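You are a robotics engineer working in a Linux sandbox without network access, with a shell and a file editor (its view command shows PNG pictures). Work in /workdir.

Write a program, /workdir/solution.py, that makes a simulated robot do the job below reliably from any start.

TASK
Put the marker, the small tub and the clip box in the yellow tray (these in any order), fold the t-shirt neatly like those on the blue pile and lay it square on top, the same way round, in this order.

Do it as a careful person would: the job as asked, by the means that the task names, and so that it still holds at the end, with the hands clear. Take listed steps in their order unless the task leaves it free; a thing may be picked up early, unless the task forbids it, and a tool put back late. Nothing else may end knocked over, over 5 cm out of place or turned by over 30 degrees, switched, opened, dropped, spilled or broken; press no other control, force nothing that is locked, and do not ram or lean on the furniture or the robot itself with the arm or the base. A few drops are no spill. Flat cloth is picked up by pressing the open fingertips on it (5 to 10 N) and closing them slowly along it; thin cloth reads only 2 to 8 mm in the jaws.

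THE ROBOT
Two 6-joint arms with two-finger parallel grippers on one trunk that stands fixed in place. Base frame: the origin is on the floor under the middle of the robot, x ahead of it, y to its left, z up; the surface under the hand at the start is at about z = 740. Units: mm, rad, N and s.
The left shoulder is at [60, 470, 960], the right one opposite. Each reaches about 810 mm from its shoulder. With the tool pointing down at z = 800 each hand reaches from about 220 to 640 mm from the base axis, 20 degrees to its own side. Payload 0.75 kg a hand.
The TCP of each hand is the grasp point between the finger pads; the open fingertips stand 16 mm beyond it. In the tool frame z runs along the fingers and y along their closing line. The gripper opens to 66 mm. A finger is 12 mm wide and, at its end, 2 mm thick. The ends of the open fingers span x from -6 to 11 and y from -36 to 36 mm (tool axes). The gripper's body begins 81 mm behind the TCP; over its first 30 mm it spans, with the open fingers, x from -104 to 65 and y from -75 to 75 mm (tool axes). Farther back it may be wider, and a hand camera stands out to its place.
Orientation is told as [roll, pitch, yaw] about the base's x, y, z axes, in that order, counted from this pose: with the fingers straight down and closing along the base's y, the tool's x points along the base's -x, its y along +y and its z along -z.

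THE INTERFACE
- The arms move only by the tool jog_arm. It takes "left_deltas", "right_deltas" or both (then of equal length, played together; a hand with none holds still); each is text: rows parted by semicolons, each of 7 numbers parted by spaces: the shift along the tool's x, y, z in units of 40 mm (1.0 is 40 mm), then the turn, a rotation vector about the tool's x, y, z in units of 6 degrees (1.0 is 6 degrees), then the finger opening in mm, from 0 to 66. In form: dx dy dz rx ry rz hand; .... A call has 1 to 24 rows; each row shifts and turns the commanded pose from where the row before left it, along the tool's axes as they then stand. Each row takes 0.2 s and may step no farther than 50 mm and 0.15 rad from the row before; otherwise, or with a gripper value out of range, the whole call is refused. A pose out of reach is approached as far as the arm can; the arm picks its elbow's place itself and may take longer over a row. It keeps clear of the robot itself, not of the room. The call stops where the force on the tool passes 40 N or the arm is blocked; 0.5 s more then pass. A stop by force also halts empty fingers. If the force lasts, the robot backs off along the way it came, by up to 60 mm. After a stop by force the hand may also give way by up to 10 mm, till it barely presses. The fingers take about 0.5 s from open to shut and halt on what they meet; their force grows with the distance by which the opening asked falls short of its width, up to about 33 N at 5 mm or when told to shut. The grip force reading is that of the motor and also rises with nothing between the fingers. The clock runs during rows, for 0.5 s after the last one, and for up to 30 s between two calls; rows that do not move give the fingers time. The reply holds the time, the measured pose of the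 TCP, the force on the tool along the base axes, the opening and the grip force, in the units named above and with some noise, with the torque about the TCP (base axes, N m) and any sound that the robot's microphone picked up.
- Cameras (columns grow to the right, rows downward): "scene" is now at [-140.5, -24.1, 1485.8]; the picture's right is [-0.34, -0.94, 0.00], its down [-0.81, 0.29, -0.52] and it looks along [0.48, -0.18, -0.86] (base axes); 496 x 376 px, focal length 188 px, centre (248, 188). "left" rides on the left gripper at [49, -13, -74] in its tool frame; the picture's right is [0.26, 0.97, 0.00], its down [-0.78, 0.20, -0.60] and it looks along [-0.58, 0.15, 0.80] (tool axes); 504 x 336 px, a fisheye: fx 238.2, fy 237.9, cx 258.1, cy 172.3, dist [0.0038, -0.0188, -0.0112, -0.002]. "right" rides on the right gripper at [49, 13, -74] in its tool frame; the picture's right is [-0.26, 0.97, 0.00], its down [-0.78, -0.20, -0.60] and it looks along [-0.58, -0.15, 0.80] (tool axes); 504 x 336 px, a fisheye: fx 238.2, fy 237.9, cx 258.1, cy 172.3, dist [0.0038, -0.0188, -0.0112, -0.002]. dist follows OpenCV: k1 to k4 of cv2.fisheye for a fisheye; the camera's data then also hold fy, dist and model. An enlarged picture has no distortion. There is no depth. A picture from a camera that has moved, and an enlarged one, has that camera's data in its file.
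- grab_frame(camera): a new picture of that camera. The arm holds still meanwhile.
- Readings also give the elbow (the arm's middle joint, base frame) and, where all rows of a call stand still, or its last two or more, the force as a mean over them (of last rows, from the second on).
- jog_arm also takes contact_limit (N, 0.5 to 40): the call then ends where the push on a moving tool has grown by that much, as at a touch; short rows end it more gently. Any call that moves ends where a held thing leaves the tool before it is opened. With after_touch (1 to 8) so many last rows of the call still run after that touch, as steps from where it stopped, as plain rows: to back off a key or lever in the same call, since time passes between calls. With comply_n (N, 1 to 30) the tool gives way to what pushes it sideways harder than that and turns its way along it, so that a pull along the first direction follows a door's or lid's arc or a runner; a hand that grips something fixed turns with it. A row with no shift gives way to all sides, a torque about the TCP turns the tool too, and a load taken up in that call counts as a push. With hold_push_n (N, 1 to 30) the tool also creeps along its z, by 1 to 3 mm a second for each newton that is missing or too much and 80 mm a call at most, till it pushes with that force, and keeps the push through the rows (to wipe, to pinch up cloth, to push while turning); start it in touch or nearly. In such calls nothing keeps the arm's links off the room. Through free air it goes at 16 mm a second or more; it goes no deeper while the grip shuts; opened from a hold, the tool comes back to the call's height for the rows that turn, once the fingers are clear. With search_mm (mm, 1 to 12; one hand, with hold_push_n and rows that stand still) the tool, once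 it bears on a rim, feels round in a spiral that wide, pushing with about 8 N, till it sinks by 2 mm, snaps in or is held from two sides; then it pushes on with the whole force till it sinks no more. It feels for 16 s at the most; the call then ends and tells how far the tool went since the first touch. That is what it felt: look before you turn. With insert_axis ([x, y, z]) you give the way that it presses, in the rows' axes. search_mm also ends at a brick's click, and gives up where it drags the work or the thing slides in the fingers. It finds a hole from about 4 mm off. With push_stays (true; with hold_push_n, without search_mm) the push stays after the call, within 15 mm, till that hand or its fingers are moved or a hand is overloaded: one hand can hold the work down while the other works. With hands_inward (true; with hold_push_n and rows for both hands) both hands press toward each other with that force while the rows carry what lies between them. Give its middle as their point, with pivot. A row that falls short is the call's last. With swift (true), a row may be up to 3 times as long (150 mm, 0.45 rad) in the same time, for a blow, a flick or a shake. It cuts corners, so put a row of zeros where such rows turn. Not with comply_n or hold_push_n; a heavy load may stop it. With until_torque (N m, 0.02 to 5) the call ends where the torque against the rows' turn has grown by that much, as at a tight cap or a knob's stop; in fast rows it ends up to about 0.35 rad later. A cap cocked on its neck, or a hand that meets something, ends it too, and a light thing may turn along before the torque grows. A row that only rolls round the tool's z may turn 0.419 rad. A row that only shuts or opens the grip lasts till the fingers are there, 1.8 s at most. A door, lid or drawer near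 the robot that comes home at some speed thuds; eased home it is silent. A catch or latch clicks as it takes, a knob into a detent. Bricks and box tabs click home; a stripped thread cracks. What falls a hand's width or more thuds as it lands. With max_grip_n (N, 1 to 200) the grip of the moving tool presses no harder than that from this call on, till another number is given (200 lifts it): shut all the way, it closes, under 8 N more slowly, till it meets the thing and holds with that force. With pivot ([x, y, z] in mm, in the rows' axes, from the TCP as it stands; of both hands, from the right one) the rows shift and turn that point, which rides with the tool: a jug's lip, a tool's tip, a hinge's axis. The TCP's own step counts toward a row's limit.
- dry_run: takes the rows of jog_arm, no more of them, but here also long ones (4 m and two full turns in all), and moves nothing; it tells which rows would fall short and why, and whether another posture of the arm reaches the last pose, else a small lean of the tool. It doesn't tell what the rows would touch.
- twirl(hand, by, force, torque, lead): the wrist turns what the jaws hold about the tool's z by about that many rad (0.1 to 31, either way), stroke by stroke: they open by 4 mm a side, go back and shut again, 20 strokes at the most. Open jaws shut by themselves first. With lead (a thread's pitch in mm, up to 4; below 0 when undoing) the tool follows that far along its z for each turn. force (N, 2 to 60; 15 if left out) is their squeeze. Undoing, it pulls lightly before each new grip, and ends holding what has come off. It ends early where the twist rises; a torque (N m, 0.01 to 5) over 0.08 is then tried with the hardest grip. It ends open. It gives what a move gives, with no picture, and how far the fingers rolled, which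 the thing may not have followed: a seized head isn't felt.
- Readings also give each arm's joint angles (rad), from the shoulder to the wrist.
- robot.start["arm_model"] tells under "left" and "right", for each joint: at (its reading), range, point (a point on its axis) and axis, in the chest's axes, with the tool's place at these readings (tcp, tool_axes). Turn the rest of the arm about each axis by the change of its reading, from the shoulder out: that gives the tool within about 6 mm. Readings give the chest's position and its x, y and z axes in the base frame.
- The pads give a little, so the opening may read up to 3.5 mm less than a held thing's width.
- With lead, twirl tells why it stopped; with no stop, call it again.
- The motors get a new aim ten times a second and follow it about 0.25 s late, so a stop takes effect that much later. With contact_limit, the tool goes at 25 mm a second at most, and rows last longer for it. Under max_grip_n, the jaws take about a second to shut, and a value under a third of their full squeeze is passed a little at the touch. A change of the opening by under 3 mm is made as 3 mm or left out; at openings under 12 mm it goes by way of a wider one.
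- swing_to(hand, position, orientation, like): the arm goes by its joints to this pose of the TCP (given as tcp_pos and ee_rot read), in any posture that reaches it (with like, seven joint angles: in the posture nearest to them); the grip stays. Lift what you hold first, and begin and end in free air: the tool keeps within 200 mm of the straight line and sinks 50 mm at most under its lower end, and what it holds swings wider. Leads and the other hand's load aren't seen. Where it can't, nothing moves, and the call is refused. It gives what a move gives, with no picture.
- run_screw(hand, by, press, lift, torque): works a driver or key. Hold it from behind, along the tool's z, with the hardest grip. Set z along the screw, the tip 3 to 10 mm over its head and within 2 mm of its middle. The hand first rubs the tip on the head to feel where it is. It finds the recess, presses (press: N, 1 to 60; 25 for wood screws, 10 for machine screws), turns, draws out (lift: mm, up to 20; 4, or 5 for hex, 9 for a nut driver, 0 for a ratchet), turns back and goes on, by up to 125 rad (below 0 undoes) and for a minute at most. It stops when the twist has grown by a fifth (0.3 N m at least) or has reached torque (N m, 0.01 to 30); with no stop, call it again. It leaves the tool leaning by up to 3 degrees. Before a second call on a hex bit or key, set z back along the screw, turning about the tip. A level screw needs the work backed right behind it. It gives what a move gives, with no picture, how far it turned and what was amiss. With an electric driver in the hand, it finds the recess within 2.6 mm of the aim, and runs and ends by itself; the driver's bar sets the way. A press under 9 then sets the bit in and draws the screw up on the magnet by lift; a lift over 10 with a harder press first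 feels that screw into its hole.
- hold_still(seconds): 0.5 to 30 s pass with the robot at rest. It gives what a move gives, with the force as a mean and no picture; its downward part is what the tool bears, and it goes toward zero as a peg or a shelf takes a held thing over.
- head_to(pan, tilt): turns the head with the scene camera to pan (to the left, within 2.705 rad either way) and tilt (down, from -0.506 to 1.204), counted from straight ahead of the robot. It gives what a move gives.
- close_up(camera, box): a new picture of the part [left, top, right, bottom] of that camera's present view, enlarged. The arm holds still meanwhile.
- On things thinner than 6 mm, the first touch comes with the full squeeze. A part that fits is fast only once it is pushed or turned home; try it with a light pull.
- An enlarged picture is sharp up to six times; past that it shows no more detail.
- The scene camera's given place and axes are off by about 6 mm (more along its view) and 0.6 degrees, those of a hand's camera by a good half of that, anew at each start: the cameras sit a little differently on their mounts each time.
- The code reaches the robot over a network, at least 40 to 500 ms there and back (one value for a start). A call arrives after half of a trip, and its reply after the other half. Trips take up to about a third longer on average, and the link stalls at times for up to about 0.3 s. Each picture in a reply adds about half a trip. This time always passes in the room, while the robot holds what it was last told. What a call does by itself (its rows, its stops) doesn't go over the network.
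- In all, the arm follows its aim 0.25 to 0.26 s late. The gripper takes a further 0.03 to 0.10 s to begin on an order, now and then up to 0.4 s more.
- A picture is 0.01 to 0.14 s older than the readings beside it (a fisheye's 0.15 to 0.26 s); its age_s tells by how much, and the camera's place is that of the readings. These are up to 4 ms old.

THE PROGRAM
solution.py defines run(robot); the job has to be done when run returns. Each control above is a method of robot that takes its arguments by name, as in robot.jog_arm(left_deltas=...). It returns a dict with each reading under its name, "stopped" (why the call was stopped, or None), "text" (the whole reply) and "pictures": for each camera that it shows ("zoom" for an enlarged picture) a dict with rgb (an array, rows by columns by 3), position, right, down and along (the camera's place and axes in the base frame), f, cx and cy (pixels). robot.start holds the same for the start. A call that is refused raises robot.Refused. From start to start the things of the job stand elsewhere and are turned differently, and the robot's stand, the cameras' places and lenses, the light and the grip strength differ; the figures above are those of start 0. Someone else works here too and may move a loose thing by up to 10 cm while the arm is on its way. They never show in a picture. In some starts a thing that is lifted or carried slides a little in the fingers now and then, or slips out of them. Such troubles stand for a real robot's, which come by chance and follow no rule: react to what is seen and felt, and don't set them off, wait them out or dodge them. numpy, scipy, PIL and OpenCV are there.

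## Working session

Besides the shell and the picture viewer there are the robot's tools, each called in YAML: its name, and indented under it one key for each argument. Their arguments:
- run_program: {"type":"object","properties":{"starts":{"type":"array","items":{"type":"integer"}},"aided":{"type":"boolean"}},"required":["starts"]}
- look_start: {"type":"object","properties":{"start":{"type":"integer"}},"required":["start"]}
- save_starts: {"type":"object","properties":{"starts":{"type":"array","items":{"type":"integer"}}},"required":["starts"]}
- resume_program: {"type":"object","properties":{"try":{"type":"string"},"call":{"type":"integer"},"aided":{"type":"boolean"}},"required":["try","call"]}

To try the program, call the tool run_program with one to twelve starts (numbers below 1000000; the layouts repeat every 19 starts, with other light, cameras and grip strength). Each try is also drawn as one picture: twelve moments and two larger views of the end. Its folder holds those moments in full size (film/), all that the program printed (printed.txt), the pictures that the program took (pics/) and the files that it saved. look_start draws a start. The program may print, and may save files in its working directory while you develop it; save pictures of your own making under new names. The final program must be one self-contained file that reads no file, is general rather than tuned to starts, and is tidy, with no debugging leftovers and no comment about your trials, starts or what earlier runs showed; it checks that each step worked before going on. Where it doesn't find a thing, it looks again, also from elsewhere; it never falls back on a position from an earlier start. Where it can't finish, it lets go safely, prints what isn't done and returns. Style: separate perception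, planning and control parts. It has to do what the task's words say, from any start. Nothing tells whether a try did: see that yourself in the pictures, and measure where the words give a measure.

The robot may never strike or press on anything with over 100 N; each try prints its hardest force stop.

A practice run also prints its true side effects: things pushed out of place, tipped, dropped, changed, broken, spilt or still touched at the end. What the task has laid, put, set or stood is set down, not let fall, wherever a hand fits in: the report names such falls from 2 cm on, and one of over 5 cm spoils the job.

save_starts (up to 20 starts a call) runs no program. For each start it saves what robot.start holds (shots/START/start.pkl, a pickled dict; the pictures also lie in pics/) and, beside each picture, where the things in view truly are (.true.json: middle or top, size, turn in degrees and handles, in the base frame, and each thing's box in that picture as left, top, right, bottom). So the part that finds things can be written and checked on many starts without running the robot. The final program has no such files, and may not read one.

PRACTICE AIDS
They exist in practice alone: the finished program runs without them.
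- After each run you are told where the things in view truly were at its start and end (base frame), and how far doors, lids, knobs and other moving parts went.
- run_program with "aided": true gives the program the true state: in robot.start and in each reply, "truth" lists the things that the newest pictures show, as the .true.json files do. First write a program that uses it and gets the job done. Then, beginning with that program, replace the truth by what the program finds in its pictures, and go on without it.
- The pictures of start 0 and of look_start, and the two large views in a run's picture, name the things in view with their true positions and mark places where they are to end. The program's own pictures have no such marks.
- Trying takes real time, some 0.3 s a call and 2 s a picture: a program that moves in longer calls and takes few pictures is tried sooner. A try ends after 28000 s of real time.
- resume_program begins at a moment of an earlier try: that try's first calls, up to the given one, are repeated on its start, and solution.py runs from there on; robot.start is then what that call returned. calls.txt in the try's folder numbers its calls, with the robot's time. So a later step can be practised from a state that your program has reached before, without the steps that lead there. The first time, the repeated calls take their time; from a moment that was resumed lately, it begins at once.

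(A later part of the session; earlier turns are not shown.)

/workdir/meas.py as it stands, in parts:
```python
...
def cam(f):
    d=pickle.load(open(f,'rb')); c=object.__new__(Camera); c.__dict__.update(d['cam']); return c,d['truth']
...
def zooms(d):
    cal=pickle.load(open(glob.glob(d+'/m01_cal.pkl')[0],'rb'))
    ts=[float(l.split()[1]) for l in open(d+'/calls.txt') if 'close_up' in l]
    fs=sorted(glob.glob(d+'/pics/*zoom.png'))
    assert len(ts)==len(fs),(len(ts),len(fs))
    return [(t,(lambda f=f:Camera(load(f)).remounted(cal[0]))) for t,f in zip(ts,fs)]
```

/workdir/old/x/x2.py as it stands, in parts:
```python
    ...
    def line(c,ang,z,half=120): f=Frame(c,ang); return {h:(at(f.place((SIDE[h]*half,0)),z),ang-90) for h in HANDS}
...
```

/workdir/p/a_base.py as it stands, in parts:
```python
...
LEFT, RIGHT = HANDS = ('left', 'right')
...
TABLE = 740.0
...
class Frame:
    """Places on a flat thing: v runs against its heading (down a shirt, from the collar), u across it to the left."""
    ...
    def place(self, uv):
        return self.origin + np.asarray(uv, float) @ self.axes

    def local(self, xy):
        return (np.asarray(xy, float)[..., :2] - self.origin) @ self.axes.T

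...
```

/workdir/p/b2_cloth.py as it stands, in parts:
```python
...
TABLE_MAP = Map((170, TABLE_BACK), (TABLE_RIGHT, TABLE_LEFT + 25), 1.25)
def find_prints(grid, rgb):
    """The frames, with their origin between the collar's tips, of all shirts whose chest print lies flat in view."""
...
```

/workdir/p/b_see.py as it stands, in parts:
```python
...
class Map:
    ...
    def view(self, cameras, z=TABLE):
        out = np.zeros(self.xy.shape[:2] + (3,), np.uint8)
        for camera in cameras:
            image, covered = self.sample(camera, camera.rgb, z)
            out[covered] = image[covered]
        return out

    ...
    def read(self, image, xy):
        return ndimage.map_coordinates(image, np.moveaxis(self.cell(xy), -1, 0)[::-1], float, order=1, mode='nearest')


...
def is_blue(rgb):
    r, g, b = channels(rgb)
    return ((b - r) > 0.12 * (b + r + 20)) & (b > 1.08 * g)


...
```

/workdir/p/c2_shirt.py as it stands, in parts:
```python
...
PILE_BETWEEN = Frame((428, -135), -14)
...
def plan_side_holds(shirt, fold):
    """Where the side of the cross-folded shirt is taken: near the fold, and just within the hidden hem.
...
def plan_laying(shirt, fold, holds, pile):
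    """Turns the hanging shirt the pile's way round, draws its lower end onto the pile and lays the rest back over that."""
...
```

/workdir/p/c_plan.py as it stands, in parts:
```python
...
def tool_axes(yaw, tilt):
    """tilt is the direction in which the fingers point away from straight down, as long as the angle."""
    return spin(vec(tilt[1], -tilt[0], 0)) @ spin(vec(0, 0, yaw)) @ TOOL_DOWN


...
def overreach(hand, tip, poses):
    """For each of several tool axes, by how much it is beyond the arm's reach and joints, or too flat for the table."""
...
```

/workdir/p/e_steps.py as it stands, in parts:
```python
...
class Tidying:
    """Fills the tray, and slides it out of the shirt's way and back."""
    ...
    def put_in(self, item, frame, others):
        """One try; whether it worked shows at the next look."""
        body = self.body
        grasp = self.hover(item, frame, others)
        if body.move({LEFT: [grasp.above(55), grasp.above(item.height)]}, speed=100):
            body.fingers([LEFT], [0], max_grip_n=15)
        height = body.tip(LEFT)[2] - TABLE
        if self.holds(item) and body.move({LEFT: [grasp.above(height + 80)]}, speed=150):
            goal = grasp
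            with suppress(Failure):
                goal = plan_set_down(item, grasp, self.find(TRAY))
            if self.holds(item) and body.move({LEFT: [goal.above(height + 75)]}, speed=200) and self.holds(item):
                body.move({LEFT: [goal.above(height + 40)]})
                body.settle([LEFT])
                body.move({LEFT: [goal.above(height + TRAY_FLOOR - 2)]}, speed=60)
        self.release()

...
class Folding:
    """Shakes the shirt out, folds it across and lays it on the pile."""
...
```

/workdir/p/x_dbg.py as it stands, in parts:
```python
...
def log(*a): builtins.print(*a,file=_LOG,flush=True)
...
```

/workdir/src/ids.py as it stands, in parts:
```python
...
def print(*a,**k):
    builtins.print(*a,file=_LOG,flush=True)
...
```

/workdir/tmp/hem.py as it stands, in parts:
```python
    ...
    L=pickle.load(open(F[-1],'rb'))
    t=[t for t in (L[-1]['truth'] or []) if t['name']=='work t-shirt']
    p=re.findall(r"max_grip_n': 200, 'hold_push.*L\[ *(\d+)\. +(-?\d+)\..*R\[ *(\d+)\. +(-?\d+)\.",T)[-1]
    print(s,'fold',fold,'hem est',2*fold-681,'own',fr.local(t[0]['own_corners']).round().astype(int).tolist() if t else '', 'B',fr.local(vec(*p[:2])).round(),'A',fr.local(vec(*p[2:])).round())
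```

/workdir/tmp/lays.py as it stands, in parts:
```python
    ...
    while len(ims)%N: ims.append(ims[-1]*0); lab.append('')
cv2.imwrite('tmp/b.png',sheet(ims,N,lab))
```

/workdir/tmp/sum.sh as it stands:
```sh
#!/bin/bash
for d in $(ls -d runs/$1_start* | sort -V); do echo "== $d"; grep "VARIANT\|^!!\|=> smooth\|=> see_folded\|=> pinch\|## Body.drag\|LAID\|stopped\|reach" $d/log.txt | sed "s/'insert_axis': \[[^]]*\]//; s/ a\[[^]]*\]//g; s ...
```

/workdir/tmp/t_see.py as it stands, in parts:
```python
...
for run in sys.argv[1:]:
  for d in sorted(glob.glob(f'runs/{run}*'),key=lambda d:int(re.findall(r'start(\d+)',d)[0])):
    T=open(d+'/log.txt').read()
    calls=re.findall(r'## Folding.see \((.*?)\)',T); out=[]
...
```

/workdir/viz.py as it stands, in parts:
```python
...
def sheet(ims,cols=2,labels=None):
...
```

View /workdir/tmp/a.png

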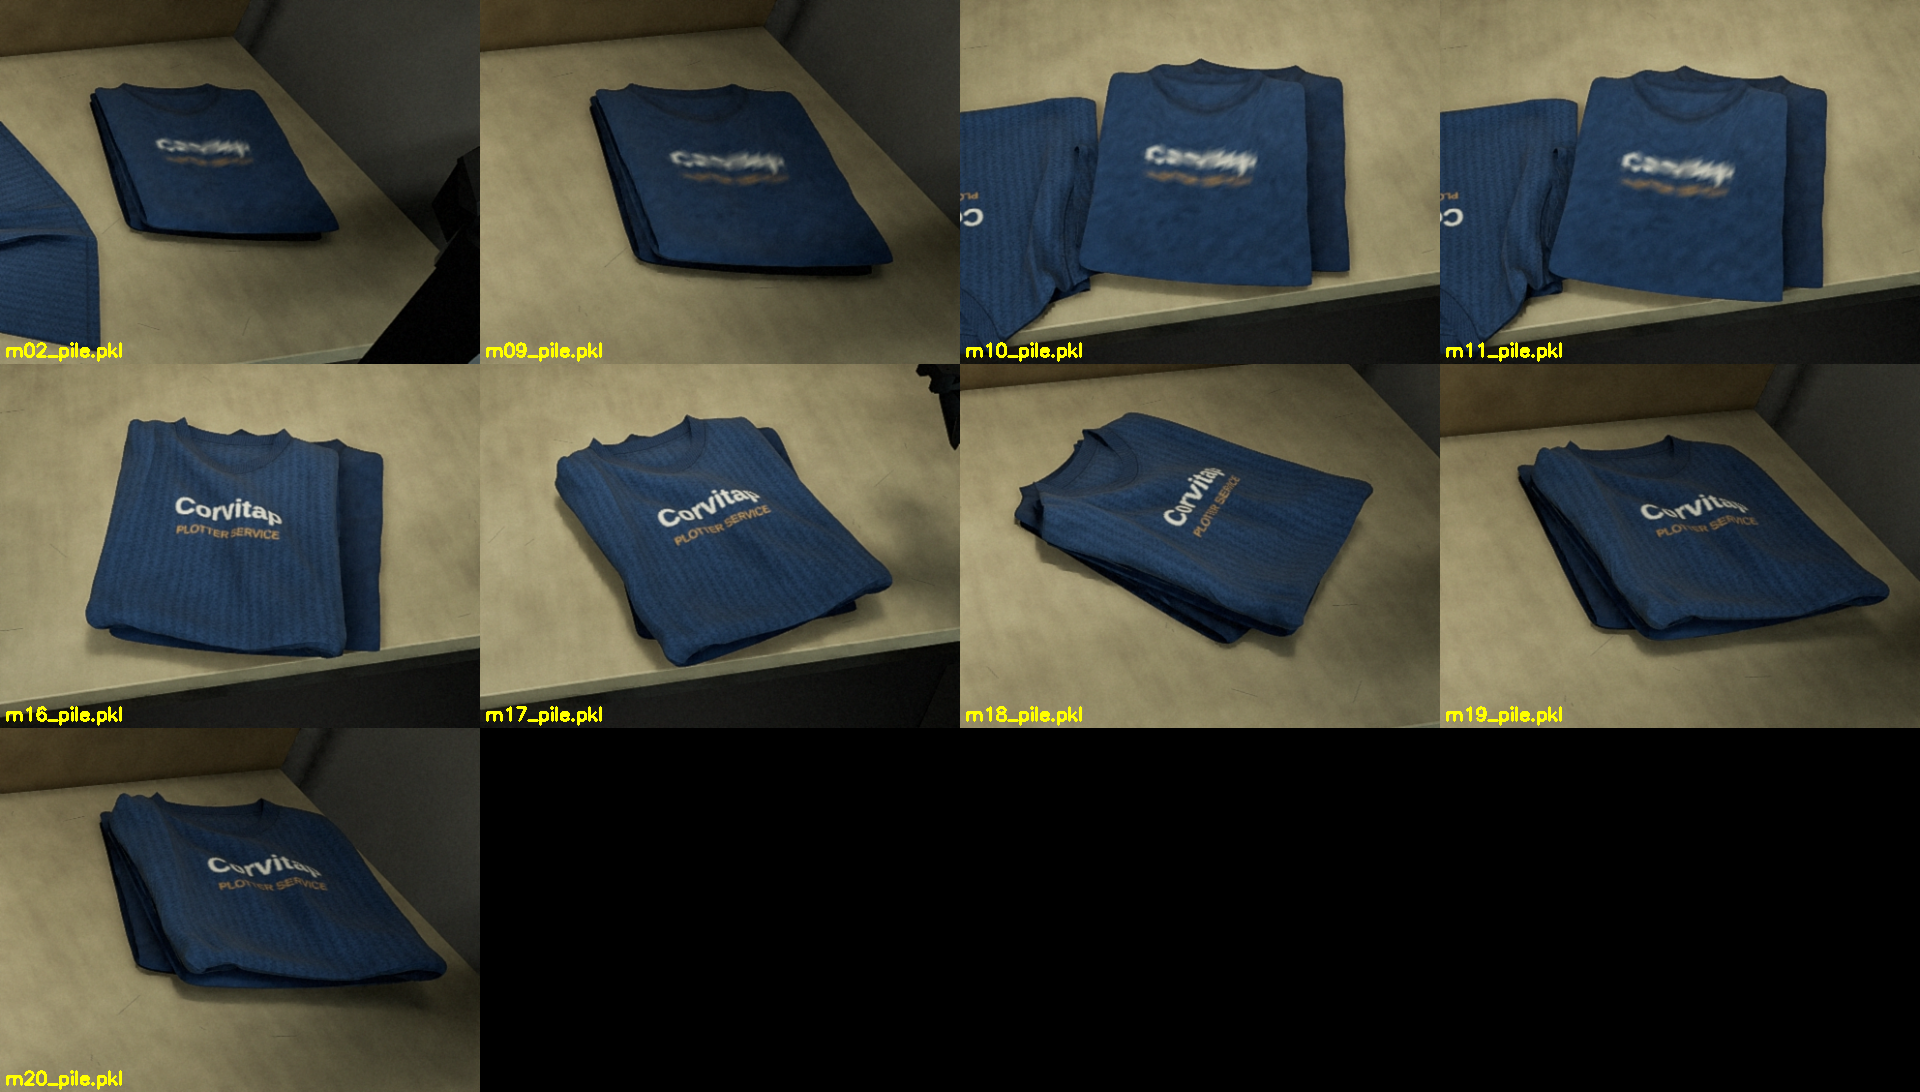

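```bash
cd /workdir && cat > tmp/pv2.py <<'EOF'
import sys; sys.path.insert(0,'.')
from meas import *
ims=[];lab=[]
for s in sys.argv[2].split(','):
    d=f'runs/{sys.argv[1]}_start{s}'
    fs=[glob.glob(d+'/m*_phang.png')[-1]]; fin=glob.glob(d+'/m*_final.pkl')[-1]
    ims.append(cv2.imread(fs[0])); lab.append(s)
    for f in [fin]+[x for x in sorted(glob.glob(d+'/m*_pile.pkl')) if x>fin][1:3]:
        c,T=cam(f); ims.append(c.rgb[:,:,::-1].copy()); lab.append(s)
    while len(ims)%4: ims.append(np.zeros_like(ims[0])); lab.append('')
ims=[np.clip(255*(im/255.)**0.6,0,255).astype(np.uint8) for im in ims]
cv2.imwrite('tmp/a.png',sheet(ims,4,lab))
EOF
python3 tmp/pv2.py 024 24,26,19,27
```

```text
(no output)
```

View /workdir/tmp/a.png

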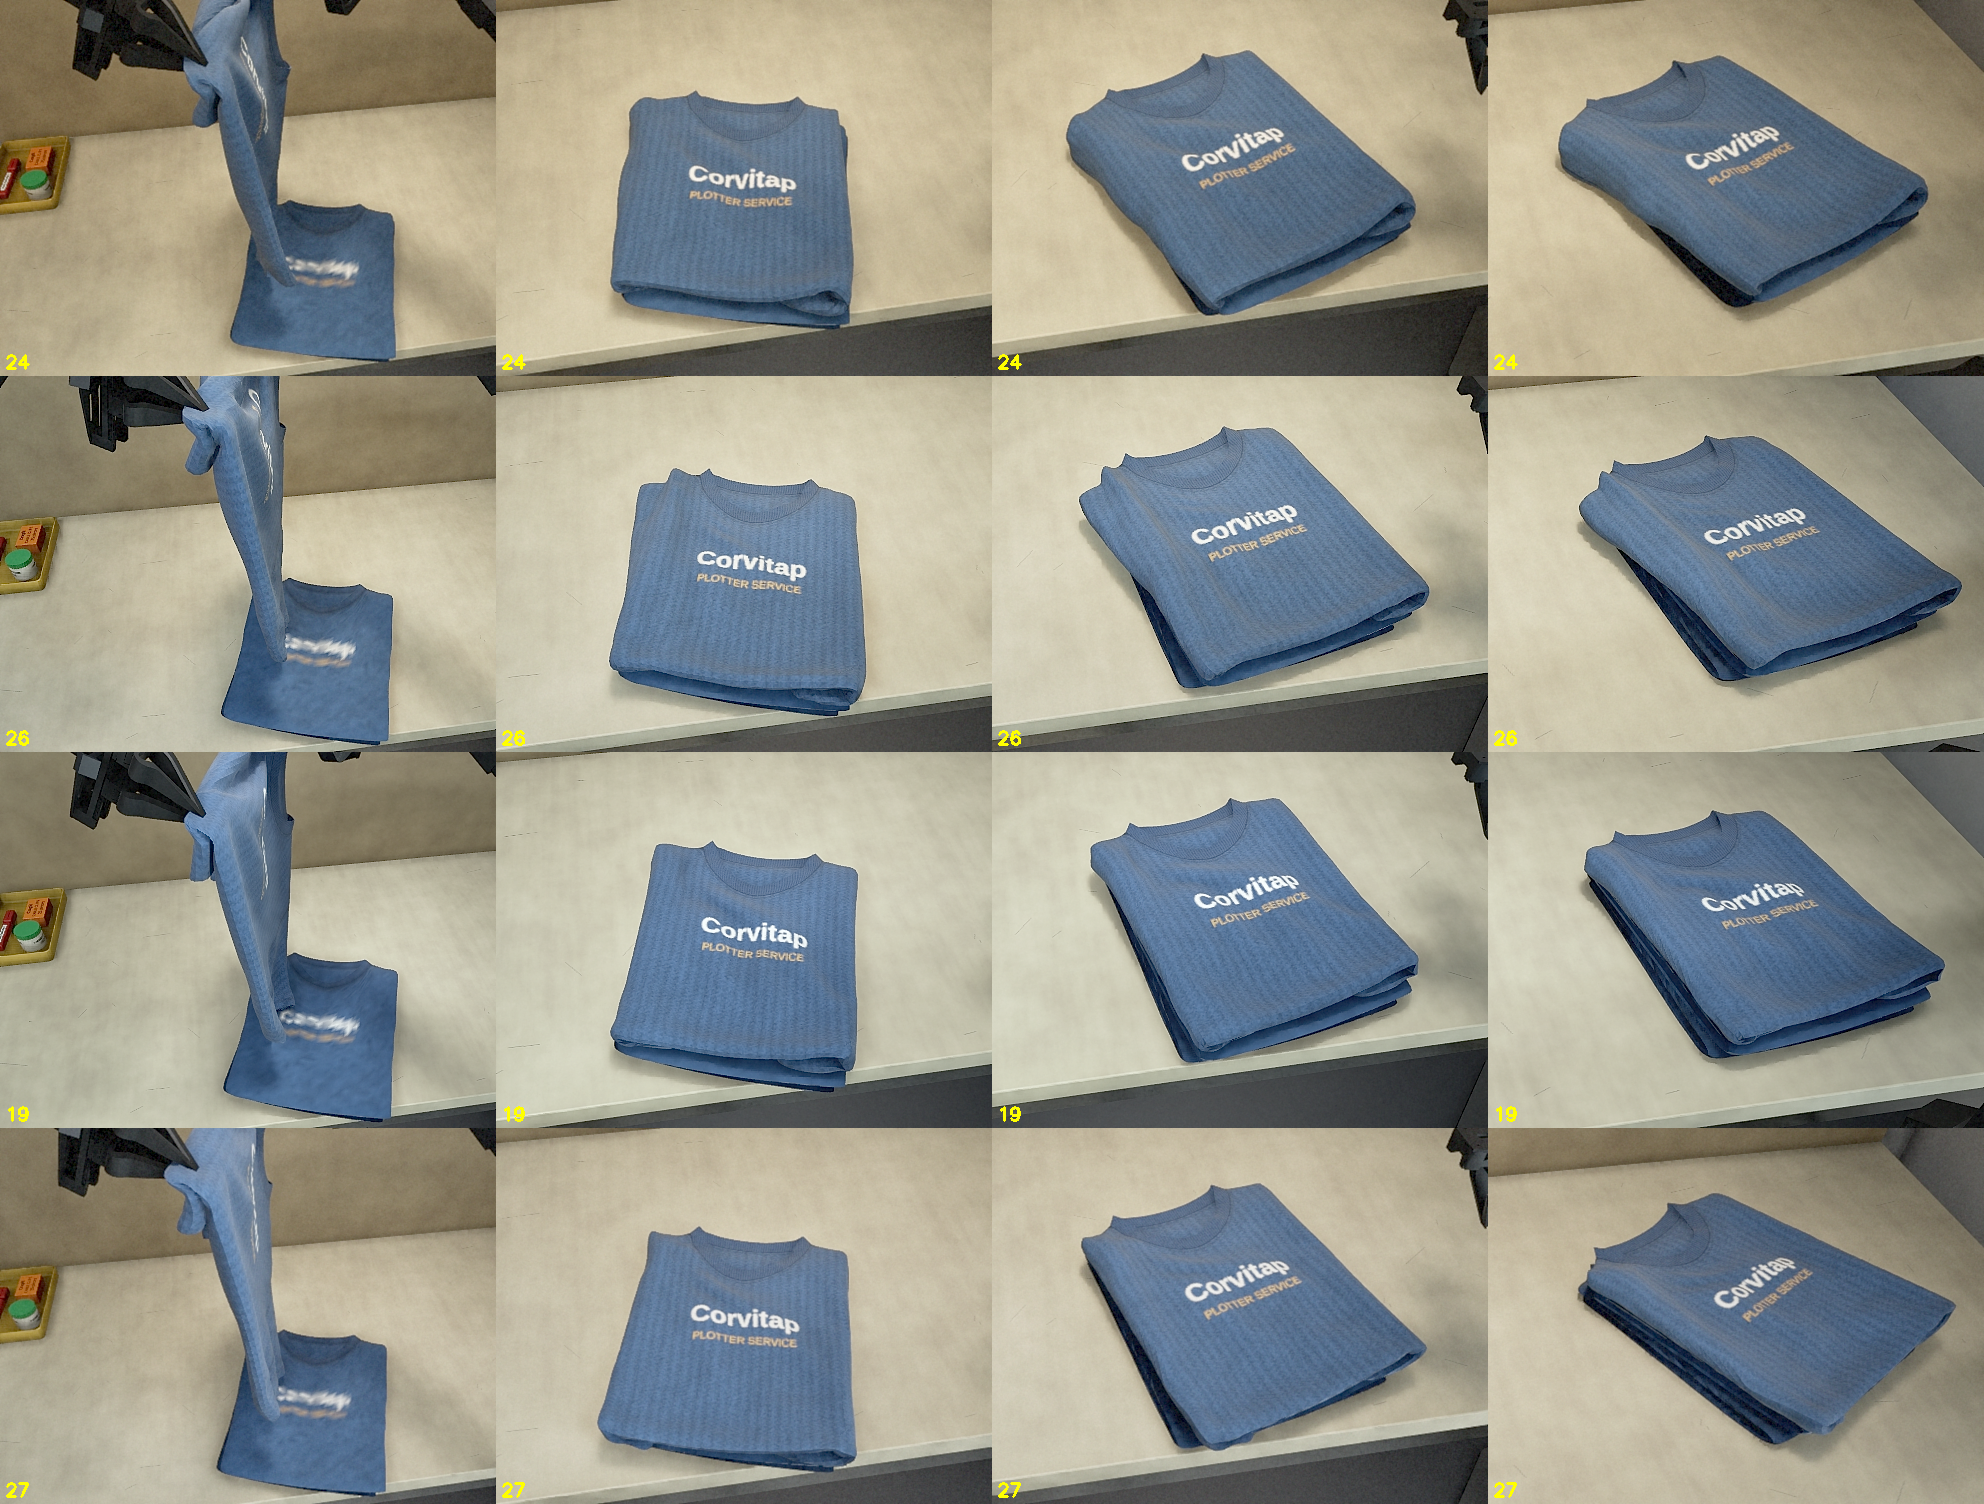

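```bash
cd /workdir && cat > tmp/tab.py <<'EOF'
import sys; sys.path.insert(0,'.')
from meas import *
def num(s): return np.array([float(x) for x in re.findall(r'-?\d+\.?\d*',s)])
for run in sys.argv[1:]:
  for d in sorted(glob.glob(f'runs/{run}*'),key=lambda d:int(re.findall(r'start(\d+)',d)[0])):
    s=re.findall(r'start(\d+)',d)[0]
    f=glob.glob(d+'/m*_final.pkl')
    if not f: continue
    c,T=cam(f[-1]); t=[t for t in T if t['name']=='work t-shirt'][0]
    last=[x for x in sorted(glob.glob(d+'/m*_pile.pkl')) if x<f[-1]][-1]
    P=[t for t in T if t['name'].startswith('folded') and t['centre'][2]>760] or [t for t in cam(last)[1] if t['name'].startswith('folded')]
    p=max(P,key=lambda t:t['centre'][2])
    fr=Frame(p['centre'][:2],p['yaw']+90); fr=Frame(fr.place((0,-186)),fr.angle)
    L=open(d+'/log.txt').read(); var=re.findall(r'VARIANT \d+ (.*)',L); L=L[L.rindex('## Folding.lay_on_pile'):]; L=L[:L.index('LAID')]
    sf=num(re.findall(r'=> see_folded (.*)',L)[0]); sh=Frame(sf[:2],sf[2])
    rows=[l for l in L.split('\n') if l.startswith('  #') and 'L[' in l and 'R[' in l]
    def hand(l,h): m=re.search(' '+h+r'(\[.*?\]).*? w([\d.]+)',l); return num(m[1]),float(m[2])
    pin=[l for l in rows if 'max_grip' in l][0]; held=[l for l in rows if hand(l,'R')[1]<15 and hand(l,'L')[1]<15]
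    print(run,s,var[0].replace("'",'') if var else '','fold',round(sf[3]),'pinchR',sh.local(hand(pin,'R')[0]).round(),hand(pin,'R')[1],hand(held[-1],'R')[1],'L',hand(pin,'L')[1],hand(held[-1],'L')[1],'endR',fr.local(hand(held[-1],'R')[0]).round(),hand(held[-1],'R')[0][2]-779,'endL',fr.local(hand(held[-1],'L')[0]).round(),hand(held[-1],'L')[0][2]-779,
      'neck',fr.local(t['neck']).round(),'FL',fr.local(t['corners'][2]).round(),'NL',fr.local(t['corners'][3]).round(),'own',fr.local(t['own_corners'][0]).round(),fr.local(t['own_corners'][3]).round())
EOF
python3 tmp/tab.py 023 024; cat > tmp/t_roll.py <<'EOF'
g={'__name__':'builtins'}
for f in 'a_base b_see b1_things b2_cloth c_plan c1_things c2_shirt'.split(): exec(open(f'p/{f}.py').read(),g)
globals().update(g)
sh=Frame((215,215),180); h=plan_side_holds(sh,375)
for pile in (PILE_BETWEEN,Frame((428,-170),-20),Frame((430,-200),-30)):
    turn,lay=plan_laying(sh,375,h,pile)
    print(pile.origin,pile.angle)
    for l,r in zip(lay[LEFT],lay[RIGHT]):
        print(*[f"{pile.local(p[0]).round()} h{p[0][2]-779:.0f} tilt(u,v){(p[2]@pile.axes.T).round()} over{overreach(hd,p[0],tool_axes(p[1],p[2])[None])[0]:.0f}" for hd,p in ((LEFT,l),(RIGHT,r))],sep='   |   ')
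EOF
python3 tmp/t_roll.py
```

```text
023 2  fold 377 pinchR [122. 104.] 7.0 6.7 L 6.7 4.5 endR [114.  93.] 28.0 endL [125. 358.] 17.0 neck [ 3. 27.] FL [145.  46.] NL [135. 367.] own [59. 61.] [  8. 112.]
023 3  fold 388 pinchR [121. 127.] 8.3 4.2 L 6.3 5.4 endR [110. 100.] 28.0 endL [132. 340.] 15.0 neck [ 3. 15.] FL [131.  23.] NL [143. 382.] own [  4. 150.] [-62. 170.]
023 4  fold 373 pinchR [120.  96.] 8.4 7.3 L 5.7 4.2 endR [110.  77.] 28.0 endL [129. 333.] 16.0 neck [ 2. 20.] FL [155.  51.] NL [142. 356.] own [53. 50.] [-27. 134.]
023 6  fold 384 pinchR [118. 116.] 7.7 5.1 L 6.7 4.5 endR [110.  88.] 29.0 endL [128. 357.] 18.0 neck [-21.  16.] FL [162.  50.] NL [141. 377.] own [-127.  281.] [ 38. 103.]
023 7  fold 381 pinchR [121. 111.] 6.6 6.3 L 4.5 3.5 endR [168. 151.] 44.0 endL [222. 411.] 37.0 neck [ 50. 101.] FL [194.  87.] NL [261. 401.] own [134. 136.] [ 42. 228.]
023 9  fold 376 pinchR [119. 102.] 6.2 4.5 L 7.3 5.3 endR [113.  82.] 28.0 endL [125. 342.] 19.0 neck [ 6. 18.] FL [149.  40.] NL [135. 377.] own [40. 89.] [-37. 149.]
023 10  fold 376 pinchR [121. 107.] 7.0 4.8 L 5.2 4.1 endR [110.  79.] 28.0 endL [130. 337.] 16.0 neck [-8. 19.] FL [150.  54.] NL [141. 357.] own [-103.  244.] [-18. 137.]
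023 11  fold 377 pinchR [118. 107.] 8.1 4.5 L 6.0 4.2 endR [112.  81.] 28.0 endL [128. 352.] 17.0 neck [-0. 24.] FL [140.  35.] NL [149. 370.] own [31. 93.] [-47. 155.]
023 12  fold 383 pinchR [123. 117.] 6.7 4.6 L 4.8 3.9 endR [113.  94.] 31.0 endL [128. 357.] 16.0 neck [-10.  26.] FL [146.  35.] NL [142. 368.] own [62. 76.] [-32. 141.]
023 16  fold 390 pinchR [121. 131.] 8.7 7.1 L 6.1 4.8 endR [113. 100.] 29.0 endL [128. 348.] 17.0 neck [ 1. -5.] FL [157.  26.] NL [142. 361.] own [130.  84.] [103. 103.]
024 19 {high: 0, opening: 56} fold 371 pinchR [121.  99.] 8.4 7.5 L 6.4 5.5 endR [109.  81.] 27.0 endL [122. 335.] 17.0 neck [ 1. 17.] FL [152.  42.] NL [138. 355.] own [120.  59.] [-25. 126.]
024 21 {high: 1, opening: 56} fold 382 pinchR [120. 122.] 9.6 6.3 L 6.7 5.2 endR [113.  99.] 32.0 endL [126. 339.] 18.0 neck [ 2. 24.] FL [155.  48.] NL [143. 353.] own [111.  55.] [ -2. 125.]
024 22 {high: 1, opening: 64} fold 364 pinchR [122.  89.] 5.4 3.2 L 6.5 5.4 endR [113.  77.] 32.0 endL [128. 332.] 15.0 neck [ 3. 25.] FL [132.  34.] NL [152. 358.] own [ 54. 137.] [-34. 168.]
024 23 {high: 1, opening: 56} fold 379 pinchR [120. 113.] 8.4 7.6 L 5.8 5.4 endR [110.  93.] 24.0 endL [124. 334.] 17.0 neck [ 0. 20.] FL [145.  38.] NL [147. 372.] own [93. 71.] [ 11. 137.]
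024 24 {high: 0, opening: 56} fold 366 pinchR [121.  83.] 9.0 8.5 L 6.0 5.0 endR [116.  70.] 33.0 endL [127. 329.] 19.0 neck [14. 16.] FL [182.  55.] NL [140. 357.] own [145.  51.] [39. 97.]
024 26 {high: 1, opening: 64} fold 374 pinchR [119. 105.] 10.8 9.4 L 6.7 5.3 endR [114.  85.] 33.0 endL [125. 336.] 16.0 neck [ 7. 18.] FL [173.  57.] NL [142. 359.] own [144.  50.] [ 21. 106.]
024 27 {high: 1, opening: 64} fold 377 pinchR [123. 109.] 7.1 4.8 L 6.9 6.2 endR [113.  94.] 26.0 endL [127. 338.] 18.0 neck [ 8. 24.] FL [153.  48.] NL [145. 370.] own [79. 63.] [-29. 163.]
024 29 {high: 0, opening: 64} fold 373 pinchR [123.  99.] 8.6 7.7 L 6.6 5.1 endR [108.  86.] 32.0 endL [133. 336.] 17.0 neck [17. 27.] FL [163.  54.] NL [150. 361.] own [103.  55.] [ -6. 134.]
[ 428. -135.] -14
[ 76. 142.] h435 tilt(u,v)[-64.  20.] over0   |   [  64. -107.] h435 tilt(u,v)[66.  3.] over0
[ 36. 142.] h400 tilt(u,v)[-64.  20.] over0   |   [  24. -107.] h400 tilt(u,v)[56.  9.] over0
[ -4. 142.] h365 tilt(u,v)[-64.  20.] over0   |   [ -16. -107.] h365 tilt(u,v)[46.  9.] over0
[-44. 142.] h330 tilt(u,v)[-69.  21.] over0   |   [ -56. -107.] h330 tilt(u,v)[36.  9.] over0
[-89. 142.] h322 tilt(u,v)[-75.  15.] over0   |   [-101. -107.] h322 tilt(u,v)[26.  9.] over0
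[-134.  142.] h313 tilt(u,v)[-86.   9.] over0   |   [-146. -107.] h313 tilt(u,v)[17.  9.] over0
[-179.  142.] h305 tilt(u,v)[-91.  -6.] over0   |   [-191. -107.] h305 tilt(u,v)[ 7. 10.] over0
[-169.  142.] h275 tilt(u,v)[-86.   2.] over0   |   [-181. -107.] h275 tilt(u,v)[ 7. 15.] over0
[-159.  142.] h245 tilt(u,v)[-76.   1.] over0   |   [-171. -107.] h245 tilt(u,v)[ 7. 15.] over0
[-144.  142.] h212 tilt(u,v)[-71.   8.] over0   |   [-156. -107.] h212 tilt(u,v)[ 7. 15.] over0
[-129.  142.] h180 tilt(u,v)[-61.   7.] over0   |   [-141. -107.] h180 tilt(u,v)[ 7. 15.] over0
[-96. 142.] h155 tilt(u,v)[-55.  12.] over0   |   [-109. -107.] h155 tilt(u,v)[ 7. 15.] over0
[-64. 142.] h130 tilt(u,v)[-49.  18.] over0   |   [ -76. -107.] h130 tilt(u,v)[ 7. 15.] over0
[-21. 142.] h108 tilt(u,v)[-39.  22.] over0   |   [ -34. -107.] h108 tilt(u,v)[ 7. 15.] over0
[ 21. 142.] h85 tilt(u,v)[-33.  26.] over0   |   [   9. -107.] h85 tilt(u,v)[12. 14.] over0
[ 59. 142.] h68 tilt(u,v)[-28.  26.] over0   |   [  46. -107.] h68 tilt(u,v)[17.  9.] over0
[ 96. 142.] h52 tilt(u,v)[-24.  25.] over0   |   [  84. -107.] h52 tilt(u,v)[21.  4.] over0
[127. 142.] h32 tilt(u,v)[-24.  25.] over0   |   [ 115. -107.] h32 tilt(u,v)[26.  4.] over0
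[ 428. -170.] -20
[ 76. 142.] h435 tilt(u,v)[-75.  15.] over0   |   [  64. -107.] h435 tilt(u,v)[56. -3.] over0
[ 36. 142.] h400 tilt(u,v)[-75.  15.] over0   |   [  24. -107.] h400 tilt(u,v)[46.  3.] over0
[ -4. 142.] h365 tilt(u,v)[-75.  15.] over0   |   [ -16. -107.] h365 tilt(u,v)[36.  9.] over0
[-44. 142.] h330 tilt(u,v)[-80.  16.] over0   |   [ -56. -107.] h330 tilt(u,v)[26. 14.] over0
[-89. 142.] h322 tilt(u,v)[-86.   9.] over0   |   [-101. -107.] h322 tilt(u,v)[16. 14.] over0
[-134.  142.] h313 tilt(u,v)[-86.  -6.] over0   |   [-146. -107.] h313 tilt(u,v)[12. 14.] over0
[-179.  142.] h305 tilt(u,v)[-88. -22.] over0   |   [-191. -107.] h305 tilt(u,v)[ 7. 15.] over0
[-169.  142.] h275 tilt(u,v)[-85. -13.] over0   |   [-181. -107.] h275 tilt(u,v)[ 7. 15.] over0
[-159.  142.] h245 tilt(u,v)[-86.  -6.] over0   |   [-171. -107.] h245 tilt(u,v)[ 7. 15.] over0
[-144.  142.] h212 tilt(u,v)[-81.   1.] over0   |   [-156. -107.] h212 tilt(u,v)[ 7. 15.] over0
[-129.  142.] h180 tilt(u,v)[-71.   1.] over0   |   [-141. -107.] h180 tilt(u,v)[ 7. 15.] over0
[-96. 142.] h155 tilt(u,v)[-66.   7.] over0   |   [-109. -107.] h155 tilt(u,v)[ 7. 15.] over0
[-64. 142.] h130 tilt(u,v)[-55.  12.] over0   |   [ -76. -107.] h130 tilt(u,v)[ 7. 15.] over0
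[-21. 142.] h108 tilt(u,v)[-49.  18.] over0   |   [ -34. -107.] h108 tilt(u,v)[ 7. 15.] over0
[ 21. 142.] h85 tilt(u,v)[-43.  22.] over0   |   [   9. -107.] h85 tilt(u,v)[ 7. 15.] over0
[ 59. 142.] h68 tilt(u,v)[-37.  27.] over0   |   [  46. -107.] h68 tilt(u,v)[12. 14.] over0
[ 96. 142.] h52 tilt(u,v)[-33.  26.] over0   |   [  84. -107.] h52 tilt(u,v)[17.  9.] over0
[127. 142.] h32 tilt(u,v)[-33.  26.] over0   |   [ 115. -107.] h32 tilt(u,v)[21.  9.] over0
[ 430. -200.] -30
[ 76. 142.] h435 tilt(u,v)[-86.   2.] over0   |   [  64. -107.] h435 tilt(u,v)[55. 15.] over0
[ 36. 142.] h400 tilt(u,v)[-86.   2.] over0   |   [  24. -107.] h400 tilt(u,v)[45. 20.] over0
[ -4. 142.] h365 tilt(u,v)[-86.   2.] over0   |   [ -16. -107.] h365 tilt(u,v)[36. 19.] over0
[-44. 142.] h330 tilt(u,v)[-86.   2.] over0   |   [ -56. -107.] h330 tilt(u,v)[26. 19.] over0
[-89. 142.] h322 tilt(u,v)[-86.  -6.] over0   |   [-101. -107.] h322 tilt(u,v)[21. 19.] over0
[-134.  142.] h313 tilt(u,v)[-90. -14.] over0   |   [-146. -107.] h313 tilt(u,v)[16. 19.] over0
[-179.  142.] h305 tilt(u,v)[-86. -30.] over0   |   [-191. -107.] h305 tilt(u,v)[12. 19.] over0
[-169.  142.] h275 tilt(u,v)[-84. -21.] over0   |   [-181. -107.] h275 tilt(u,v)[ 7. 20.] over0
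[-159.  142.] h245 tilt(u,v)[-79. -20.] over0   |   [-171. -107.] h245 tilt(u,v)[ 7. 20.] over0
[-144.  142.] h212 tilt(u,v)[-75. -12.] over0   |   [-156. -107.] h212 tilt(u,v)[ 7. 20.] over0
[-129.  142.] h180 tilt(u,v)[-76.  -6.] over0   |   [-141. -107.] h180 tilt(u,v)[ 7. 20.] over0
[-96. 142.] h155 tilt(u,v)[-66.  -5.] over0   |   [-109. -107.] h155 tilt(u,v)[ 7. 20.] over0
[-64. 142.] h130 tilt(u,v)[-61.   1.] over0   |   [ -76. -107.] h130 tilt(u,v)[ 7. 20.] over0
[-21. 142.] h108 tilt(u,v)[-56.   7.] over0   |   [ -34. -107.] h108 tilt(u,v)[ 7. 20.] over0
[ 21. 142.] h85 tilt(u,v)[-50.  12.] over0   |   [   9. -107.] h85 tilt(u,v)[ 7. 20.] over0
[ 59. 142.] h68 tilt(u,v)[-45.  11.] over0   |   [  46. -107.] h68 tilt(u,v)[ 7. 20.] over0
[ 96. 142.] h52 tilt(u,v)[-44.  17.] over0   |   [  84. -107.] h52 tilt(u,v)[12. 19.] over0
[127. 142.] h32 tilt(u,v)[-44.  17.] over0   |   [ 115. -107.] h32 tilt(u,v)[16. 14.] over0
```

```bash
cd /workdir && for d in $(ls -d runs/01[5-9]_* runs/02*_* | sort -V); do n=$(grep -c "## Tidying.put_in" $d/log.txt 2>/dev/null); [ "$n" != 3 ] && [ "$n" != 0 ] && echo "$d put_in $n"; done; ls runs | sed 's/_.*//' | uniq -c | tr '\n' ' '; echo; sed -n '/## Tidying.slide/,$p' runs/024_start22/log.txt | grep -v "^  #.*R\[" | sed "s/'insert_axis': \[[^]]*\]//; s/(the readings.*//" | awk '/Tidying.slide/{p=1} /=> slide|!! Tidying slide/{print;p=0} p' | cut -c1-230 | head -70
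```

```text
runs/020_start0 put_in 5
runs/020_start2 put_in 4
runs/020_start4 put_in 6
runs/020_start7 put_in 4
runs/020_start9 put_in 5
runs/020_start16 put_in 5
runs/021_start16 put_in 4
runs/022_start0 put_in 
runs/023_start2 put_in 5
runs/023_start3 put_in 4
runs/023_start7 put_in 4
runs/023_start10 put_in 4
runs/023_start11 put_in 4
runs/024_start21 put_in 4
runs/024_start22 put_in 4
runs/024_start24 put_in 4
      1 002       1 003       1 004       3 005       6 006      10 007       4 008       6 009       6 010       8 011       6 012       6 013      12 014       6 015       1 016       1 017       1 018      12 019      12 020      12 021       1 022      12 023      12 024 
## Tidying.slide (F(795,460;90.0)) call 122 t 130.9 real 136
## Tidying.find (tray) call 122 t 130.9 real 136
=> find F(347,233;-0.2)
## Tidying.find (tray, [347.3 233.3], 250) call 123 t 130.9 real 137
=> find F(347,233;0.1)
  #125 t=135.5 r=139 n=7 {'swift': True} L[349. 342. 868.] e[ 2.  1. -2.] a[0. 0. 0.] F[-2.  2. -0.] w31.3 
  #126 t=136.6 r=140 n=2 {} L[354. 337. 802.] e[ 7. -4.  2.] a[-0. -0.  0.] F[2. 0. 2.] w31.3 
  #127 t=137.6 r=140 n=1 {} L[345. 341. 795.] e[-2.  0. -5.] a[0. 0. 0.] F[ 2. -1.  0.] w31.3 
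  #128 t=138.6 r=141 n=1 {} L[344. 342. 794.] e[-3.  1. -6.] a[ 0.  1. -0.] F[ 3. -2. -3.] w31.3 
  #129 t=139.8 r=141 n=3 {} L[342. 343. 755.] e[-5.  2.  3.] a[ 0. -0. -1.] F[-4.  2.  2.] w31.1 
  #130 t=140.9 r=142 n=1 {'max_grip_n': 200} L[343. 342. 754.] e[-4.  1.  2.] a[-0. -0. -0.] F[-3.  2.  3.] w2.4 
  #131 t=144.8 r=147 n=16 {} L[683. 458. 756.] e[-4. -2.  2.] a[-0.  0. -1.] F[ 5. -1.  1.] w2.7 
  #132 t=145.8 r=149 n=1 {} L[687. 459. 756.] e[-0. -1.  2.] a[-0. -0.  0.] F[-12.  -0.   5.] w2.7 
  #133 t=147.0 r=150 n=2 {} L[687. 461. 753.] e[ 0.  1. -1.] a[-0. -0.  0.] F[-10.  -0.   1.] w16.5 
  #134 t=148.6 r=151 n=4 {} L[682. 462. 856.] e[  1.   2. -24.] a[-0.  1.  1.] F[ 1.  0. -2.] w16.5 
## Tidying.find (tray) call 135 t 150.6 real 152
=> find F(797,465;89.9)
## Tidying.find (tray, [797. 465.], 250) call 136 t 150.6 real 153
=> find F(797,465;-89.4)
=> slide None
## Tidying.slide (F(347,233;-0.2)) call 261 t 363.9 real 1774
## Tidying.find (tray) call 261 t 363.9 real 1774
=> find F(797,465;89.9)
## Tidying.find (tray, [797.5 464.9], 250) call 262 t 363.9 real 1775
=> find F(797,465;-89.4)
  #264 t=367.6 r=1777 n=5 {'swift': True} L[683. 465. 862.] e[-6.  0. -8.] a[-1.  2. -0.] F[-3.  0.  0.] w29.7 
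  #265 t=368.7 r=1778 n=2 {} L[687. 463. 790.] e[ -2.  -1. -10.] a[-1.  1. -0.] F[ 4. -1. -1.] w29.7 
  #266 t=369.7 r=1778 n=1 {} L[684. 463. 783.] e[ -5.  -1. -17.] a[-0.  2. -0.] F[ 6.  0. -3.] w29.7 
  #268 t=370.6 r=1780 n=1 {} L[694. 464. 814.] e[0. 0. 0.] a[0. 0. 0.] F[-0.  0. -0.] w29.7  left hand out of reach, approached as far as the arm can: row 1 (row 1: joint 2 at its end (1 is at the shoulder); short by 8.0 mm and 0.
  #269 t=372.3 r=1781 n=4 {} L[687. 464. 768.] e[-2. -0. 16.] a[ 0. -0. -0.] F[-10.   0.   6.] w29.7 
  #270 t=373.4 r=1781 n=1 {'max_grip_n': 200} L[681. 463. 761.] e[-8. -1.  9.] a[ 0.  1. -0.] F[-19.   1.  12.] w0.0 
  #271 t=375.5 r=1783 n=2 {} L[681. 464. 758.] e[-9. -1.  6.] a[ 0.  1. -0.] F[-9. -1. -0.] w14.0 
  #273 t=378.2 r=1785 n=4 {} L[684. 463. 873.] e[-0. -1. -7.] a[-0.  0. -0.] F[ 1. -1. -0.] w14.0 
## Tidying.find (tray) call 274 t 380.5 real 1786
=> find F(801,465;89.9)
## Tidying.find (tray, [801.1 464.8], 250) call 275 t 380.5 real 1787
=> find F(802,465;89.9)
  #277 t=383.2 r=1789 n=5 {'swift': True} L[686. 466. 860.] e[ -8.   1. -10.] a[-0.  2. -1.] F[-5.  1.  0.] w30.0 
  #278 t=384.3 r=1789 n=2 {} L[690. 466. 792.] e[-3.  1. -8.] a[-0.  1.  0.] F[ 3. -1.  0.] w30.0 
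  #279 t=385.2 r=1790 n=1 {} L[685. 465. 779.] e[ -8.   0. -21.] a[-0.  3. -0.] F[-1. -0. -2.] w30.0 
  #281 t=386.2 r=1791 n=1 {} L[698. 465. 807.] e[0. 0. 0.] a[0. 0. 0.] F[ 2.  1. -0.] w30.0  left hand out of reach, approached as far as the arm can: row 1 (row 1: joint 2 at its end (1 is at the shoulder); short by 12.0 mm and 0
  #282 t=387.9 r=1792 n=3 {} L[696. 464. 773.] e[ 2. -1. 21.] a[-0. -1. -0.] F[-12.   1.   8.] w30.2 
  #283 t=388.9 r=1793 n=1 {'max_grip_n': 200} L[693. 465. 788.] e[0. 0. 0.] a[0. 0. 0.] F[-9.  0.  1.] w23.0 stopped in row 1 (left hand): the force on the tool passed its limit at 44 N 
  #284 t=390.2 r=1794 n=2 {} L[695. 465. 793.] e[ 3. -0.  5.] a[-0. -0.  0.] F[-11.   0.   1.] w37.0 
  #285 t=391.5 r=1795 n=3 {} L[682. 465. 860.] e[ -4.  -0. -20.] a[-0.  2.  0.] F[ 1. -1. -3.] w37.0 
  #286 t=393.5 r=1796 n=4 {'swift': True} L[340. 479. 976.] e[ 0. -1. -4.] a[-0. -0.  0.] F[ 2.  0. -1.] w37.0 
## Tidying.find (tray) call 286 t 393.5 real 1796
=> find F(802,464;89.7)
## Tidying.find (tray, [801.8 464.3], 250) call 287 t 393.5 real 1797
=> find F(803,465;-89.8)
  #289 t=396.2 r=1799 n=5 {'swift': True} L[689. 464. 876.] e[-6. -1.  6.] a[-0.  1. -0.] F[-3. -1. -0.] w30.0 
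  #290 t=397.3 r=1800 n=2 {} L[693. 463. 802.] e[-2. -2.  2.] a[-0.  0.  0.] F[ 3. -0. -1.] w30.0 
  #291 t=398.2 r=1800 n=1 {} L[693. 464. 790.] e[ -1.  -1. -10.] a[-0.  0. -0.] F[ 3. -0. -2.] w30.0 
  #292 t=399.1 r=1801 n=1 {} L[695. 465. 797.] e[-0. -0. -3.] a[ 0.  0. -0.] F[ 6. -1. -2.] w30.0 
  #293 t=400.4 r=1802 n=3 {} L[699. 466. 762.] e[ 4.  1. 10.] a[ 0. -1.  0.] F[8. 0. 3.] w30.0 
  #294 t=401.5 r=1802 n=1 {'max_grip_n': 200} L[700. 466. 785.] e[ 5.  0. 33.] a[ 0. -2.  0.] F[-28.  -1.  22.] w0.0 
  #295 t=402.7 r=1803 n=2 {} L[697. 465. 767.] e[ 2.  0. 15.] a[ 0. -0.  0.] F[-11.   1.   1.] w13.8 
  #297 t=404.2 r=1805 n=4 {} L[688. 466. 869.] e[0. 0. 0.] a[0. 0. 0.] F[-1. -1. -2.] w14.0  left hand out of reach, approached as far as the arm can: row 4 (row 4: the arm is stretched; short by 12.0 mm and 0.017 rad)
  #298 t=406.7 r=1806 n=4 {'swift': True} L[343. 476. 982.] e[ 3. -4.  2.] a[-0. -1.  1.] F[ 3. -0.  1.] w14.0 
## Tidying.find (tray) call 298 t 406.7 real 1806
=> find F(812,465;-89.9)
## Tidying.find (tray, [811.5 464.7], 250) call 299 t 406.7 real 1807
=> find F(814,465;89.8)
  #301 t=410.0 r=1809 n=6 {'swift': True} L[702. 467. 887.] e[-3.  1. 17.] a[-0. -0. -1.] F[-2. -0.  0.] w30.0 
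  #302 t=411.1 r=1810 n=2 {} L[705. 466. 815.] e[-0.  1. 15.] a[-0. -0. -0.] F[ 3.  0. -0.] w30.0 
  #303 t=412.0 r=1810 n=1 {} L[706. 465. 804.] e[ 1. -0.  4.] a[-0. -0. -0.] F[3. 0. 0.] w30.0 
  #304 t=412.9 r=1811 n=1 {} L[704. 466. 800.] e[-2.  1. -0.] a[0. 0. 0.] F[-7.  0.  1.] w30.0 
  #305 t=414.2 r=1812 n=3 {} L[711. 465. 771.] e[ 5. -0. 19.] a[-0. -2.  0.] F[-8.  0. 15.] w30.5 
  #306 t=415.2 r=1812 n=1 {'max_grip_n': 200} L[711. 465. 787.] e[0. 0. 0.] a[0. 0. 0.] F[-9.  0. -1.] w25.1 stopped in row 1 (left hand): the force on the tool passed its limit at 40 N 
  #307 t=416.6 r=1813 n=2 {} L[710. 466. 787.] e[-0.  1. -0.] a[0. 0. 0.] F[-9.  1.  1.] w39.2 
```

```bash
cd /workdir && cat > tmp/t_p28.py <<'EOF'
import sys; sys.path.insert(0,'.')
from meas import *
ims=[];lab=[]
for d,idx in (('runs/024_start28',None),('runs/024_start23',None)):
    Z=zooms(d); print(d,len(Z))
    cams=[z[1]() for z in Z[-9:]]
    for k,c in enumerate(cams):
        rgb=TABLE_MAP.view([c],TABLE+34)
        fr=find_prints(TABLE_MAP,rgb)
        print(Z[-9:][k][0],[(f.origin.round(),round(f.angle)) for f in fr])
        if is_blue(rgb)[:,900:].sum()>5000:
            ims.append(rgb[60:560,760:1256,::-1].copy()); lab.append(d[-2:]+' '+str(Z[-9:][k][0]))
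cv2.imwrite('tmp/a.png',sheet(ims,4,lab))
EOF
python3 tmp/t_p28.py; tail -12 runs/024_start28/log.txt | cut -c1-200
```

```text
runs/024_start28 16
64.8 []
75.1 []
86.8 []
97.0 []
99.9 []
100.0 []
100.1 []
100.3 []
101.9 []
runs/024_start23 52
365.8 []
366.2 []
383.5 []
384.0 []
384.5 []
385.2 []
388.1 []
388.6 []
389.1 []
## Pile.find () call 98 t 96.9 real 102
  #99 t=98.6 r=103 n=3 {'swift': True} R[ 135. -715. 1067.] e[ 5.  5. -3.] a[1. 0. 1.] F[-2.  1. -3.] w65.9 
  #100 t=99.8 r=104 n=3 {'swift': True} L[ 138.  714. 1065.] e[ 8. -6. -5.] a[-0.  0. -1.] F[-2. -2. -2.] w31.2 
!! Pile find Failure('the pile is not to be seen')
## Folding.put_down () call 104 t 99.8 real 106
=> put_down None
  #105 t=101.8 r=107 n=3 {'swift': True} L[337. 485. 984.] e[-3.  5.  4.] a[-0.  1.  1.] F[-3. -1. -2.] w31.2 R[ 330. -483.  971.] e[-10.  -3.  -9.] a[ 0.  1. -1.] F[-3.  1. -2.] w65.9 
## Pile.put_back () call 105 t 101.8 real 107
=> put_back None
## Tidying.fill () call 105 t 101.8 real 107
=> fill None
END 108
```

View /workdir/tmp/a.png

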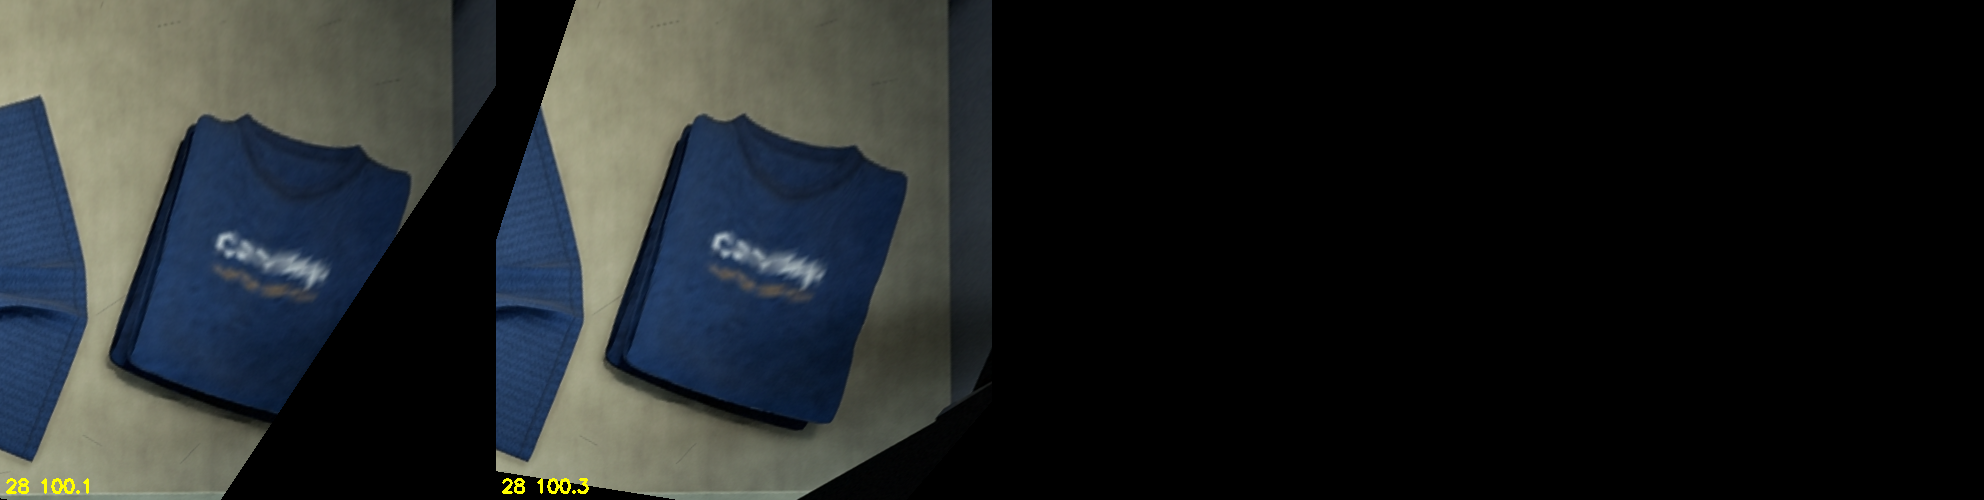

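```bash
cd /workdir && python3 - <<'EOF'
import sys; sys.path.insert(0,'.')
from meas import *
ims=[];lab=[]
for s in (19,21,22,23,24,25,26,27,29,30):
    fs=sorted(glob.glob(f'runs/024_start{s}/m*_top.png'))
    im=cv2.imread(fs[1])
    o=im.copy()
    for x in range(200,940,100): r=int((940-x)/1.5); cv2.line(o,(0,r),(800,r),(0,0,255),1); cv2.putText(im,str(x),(0,r-2),0,.5,(0,0,255),1)
    for y in range(-600,560,100): r=int((560-y)/1.5); cv2.line(o,(r,0),(r,514),(0,0,255),1); cv2.putText(im,str(y),(r+2,14),0,.5,(0,0,255),1)
    im=cv2.addWeighted(o,.25,im,.75,0)[:,:600]
    ims.append(cv2.resize(im,None,fx=.8,fy=.8,interpolation=cv2.INTER_AREA)); lab.append(str(s))
cv2.imwrite('tmp/b.png',sheet(ims,4,lab))
EOF
```

```text
(no output)
```

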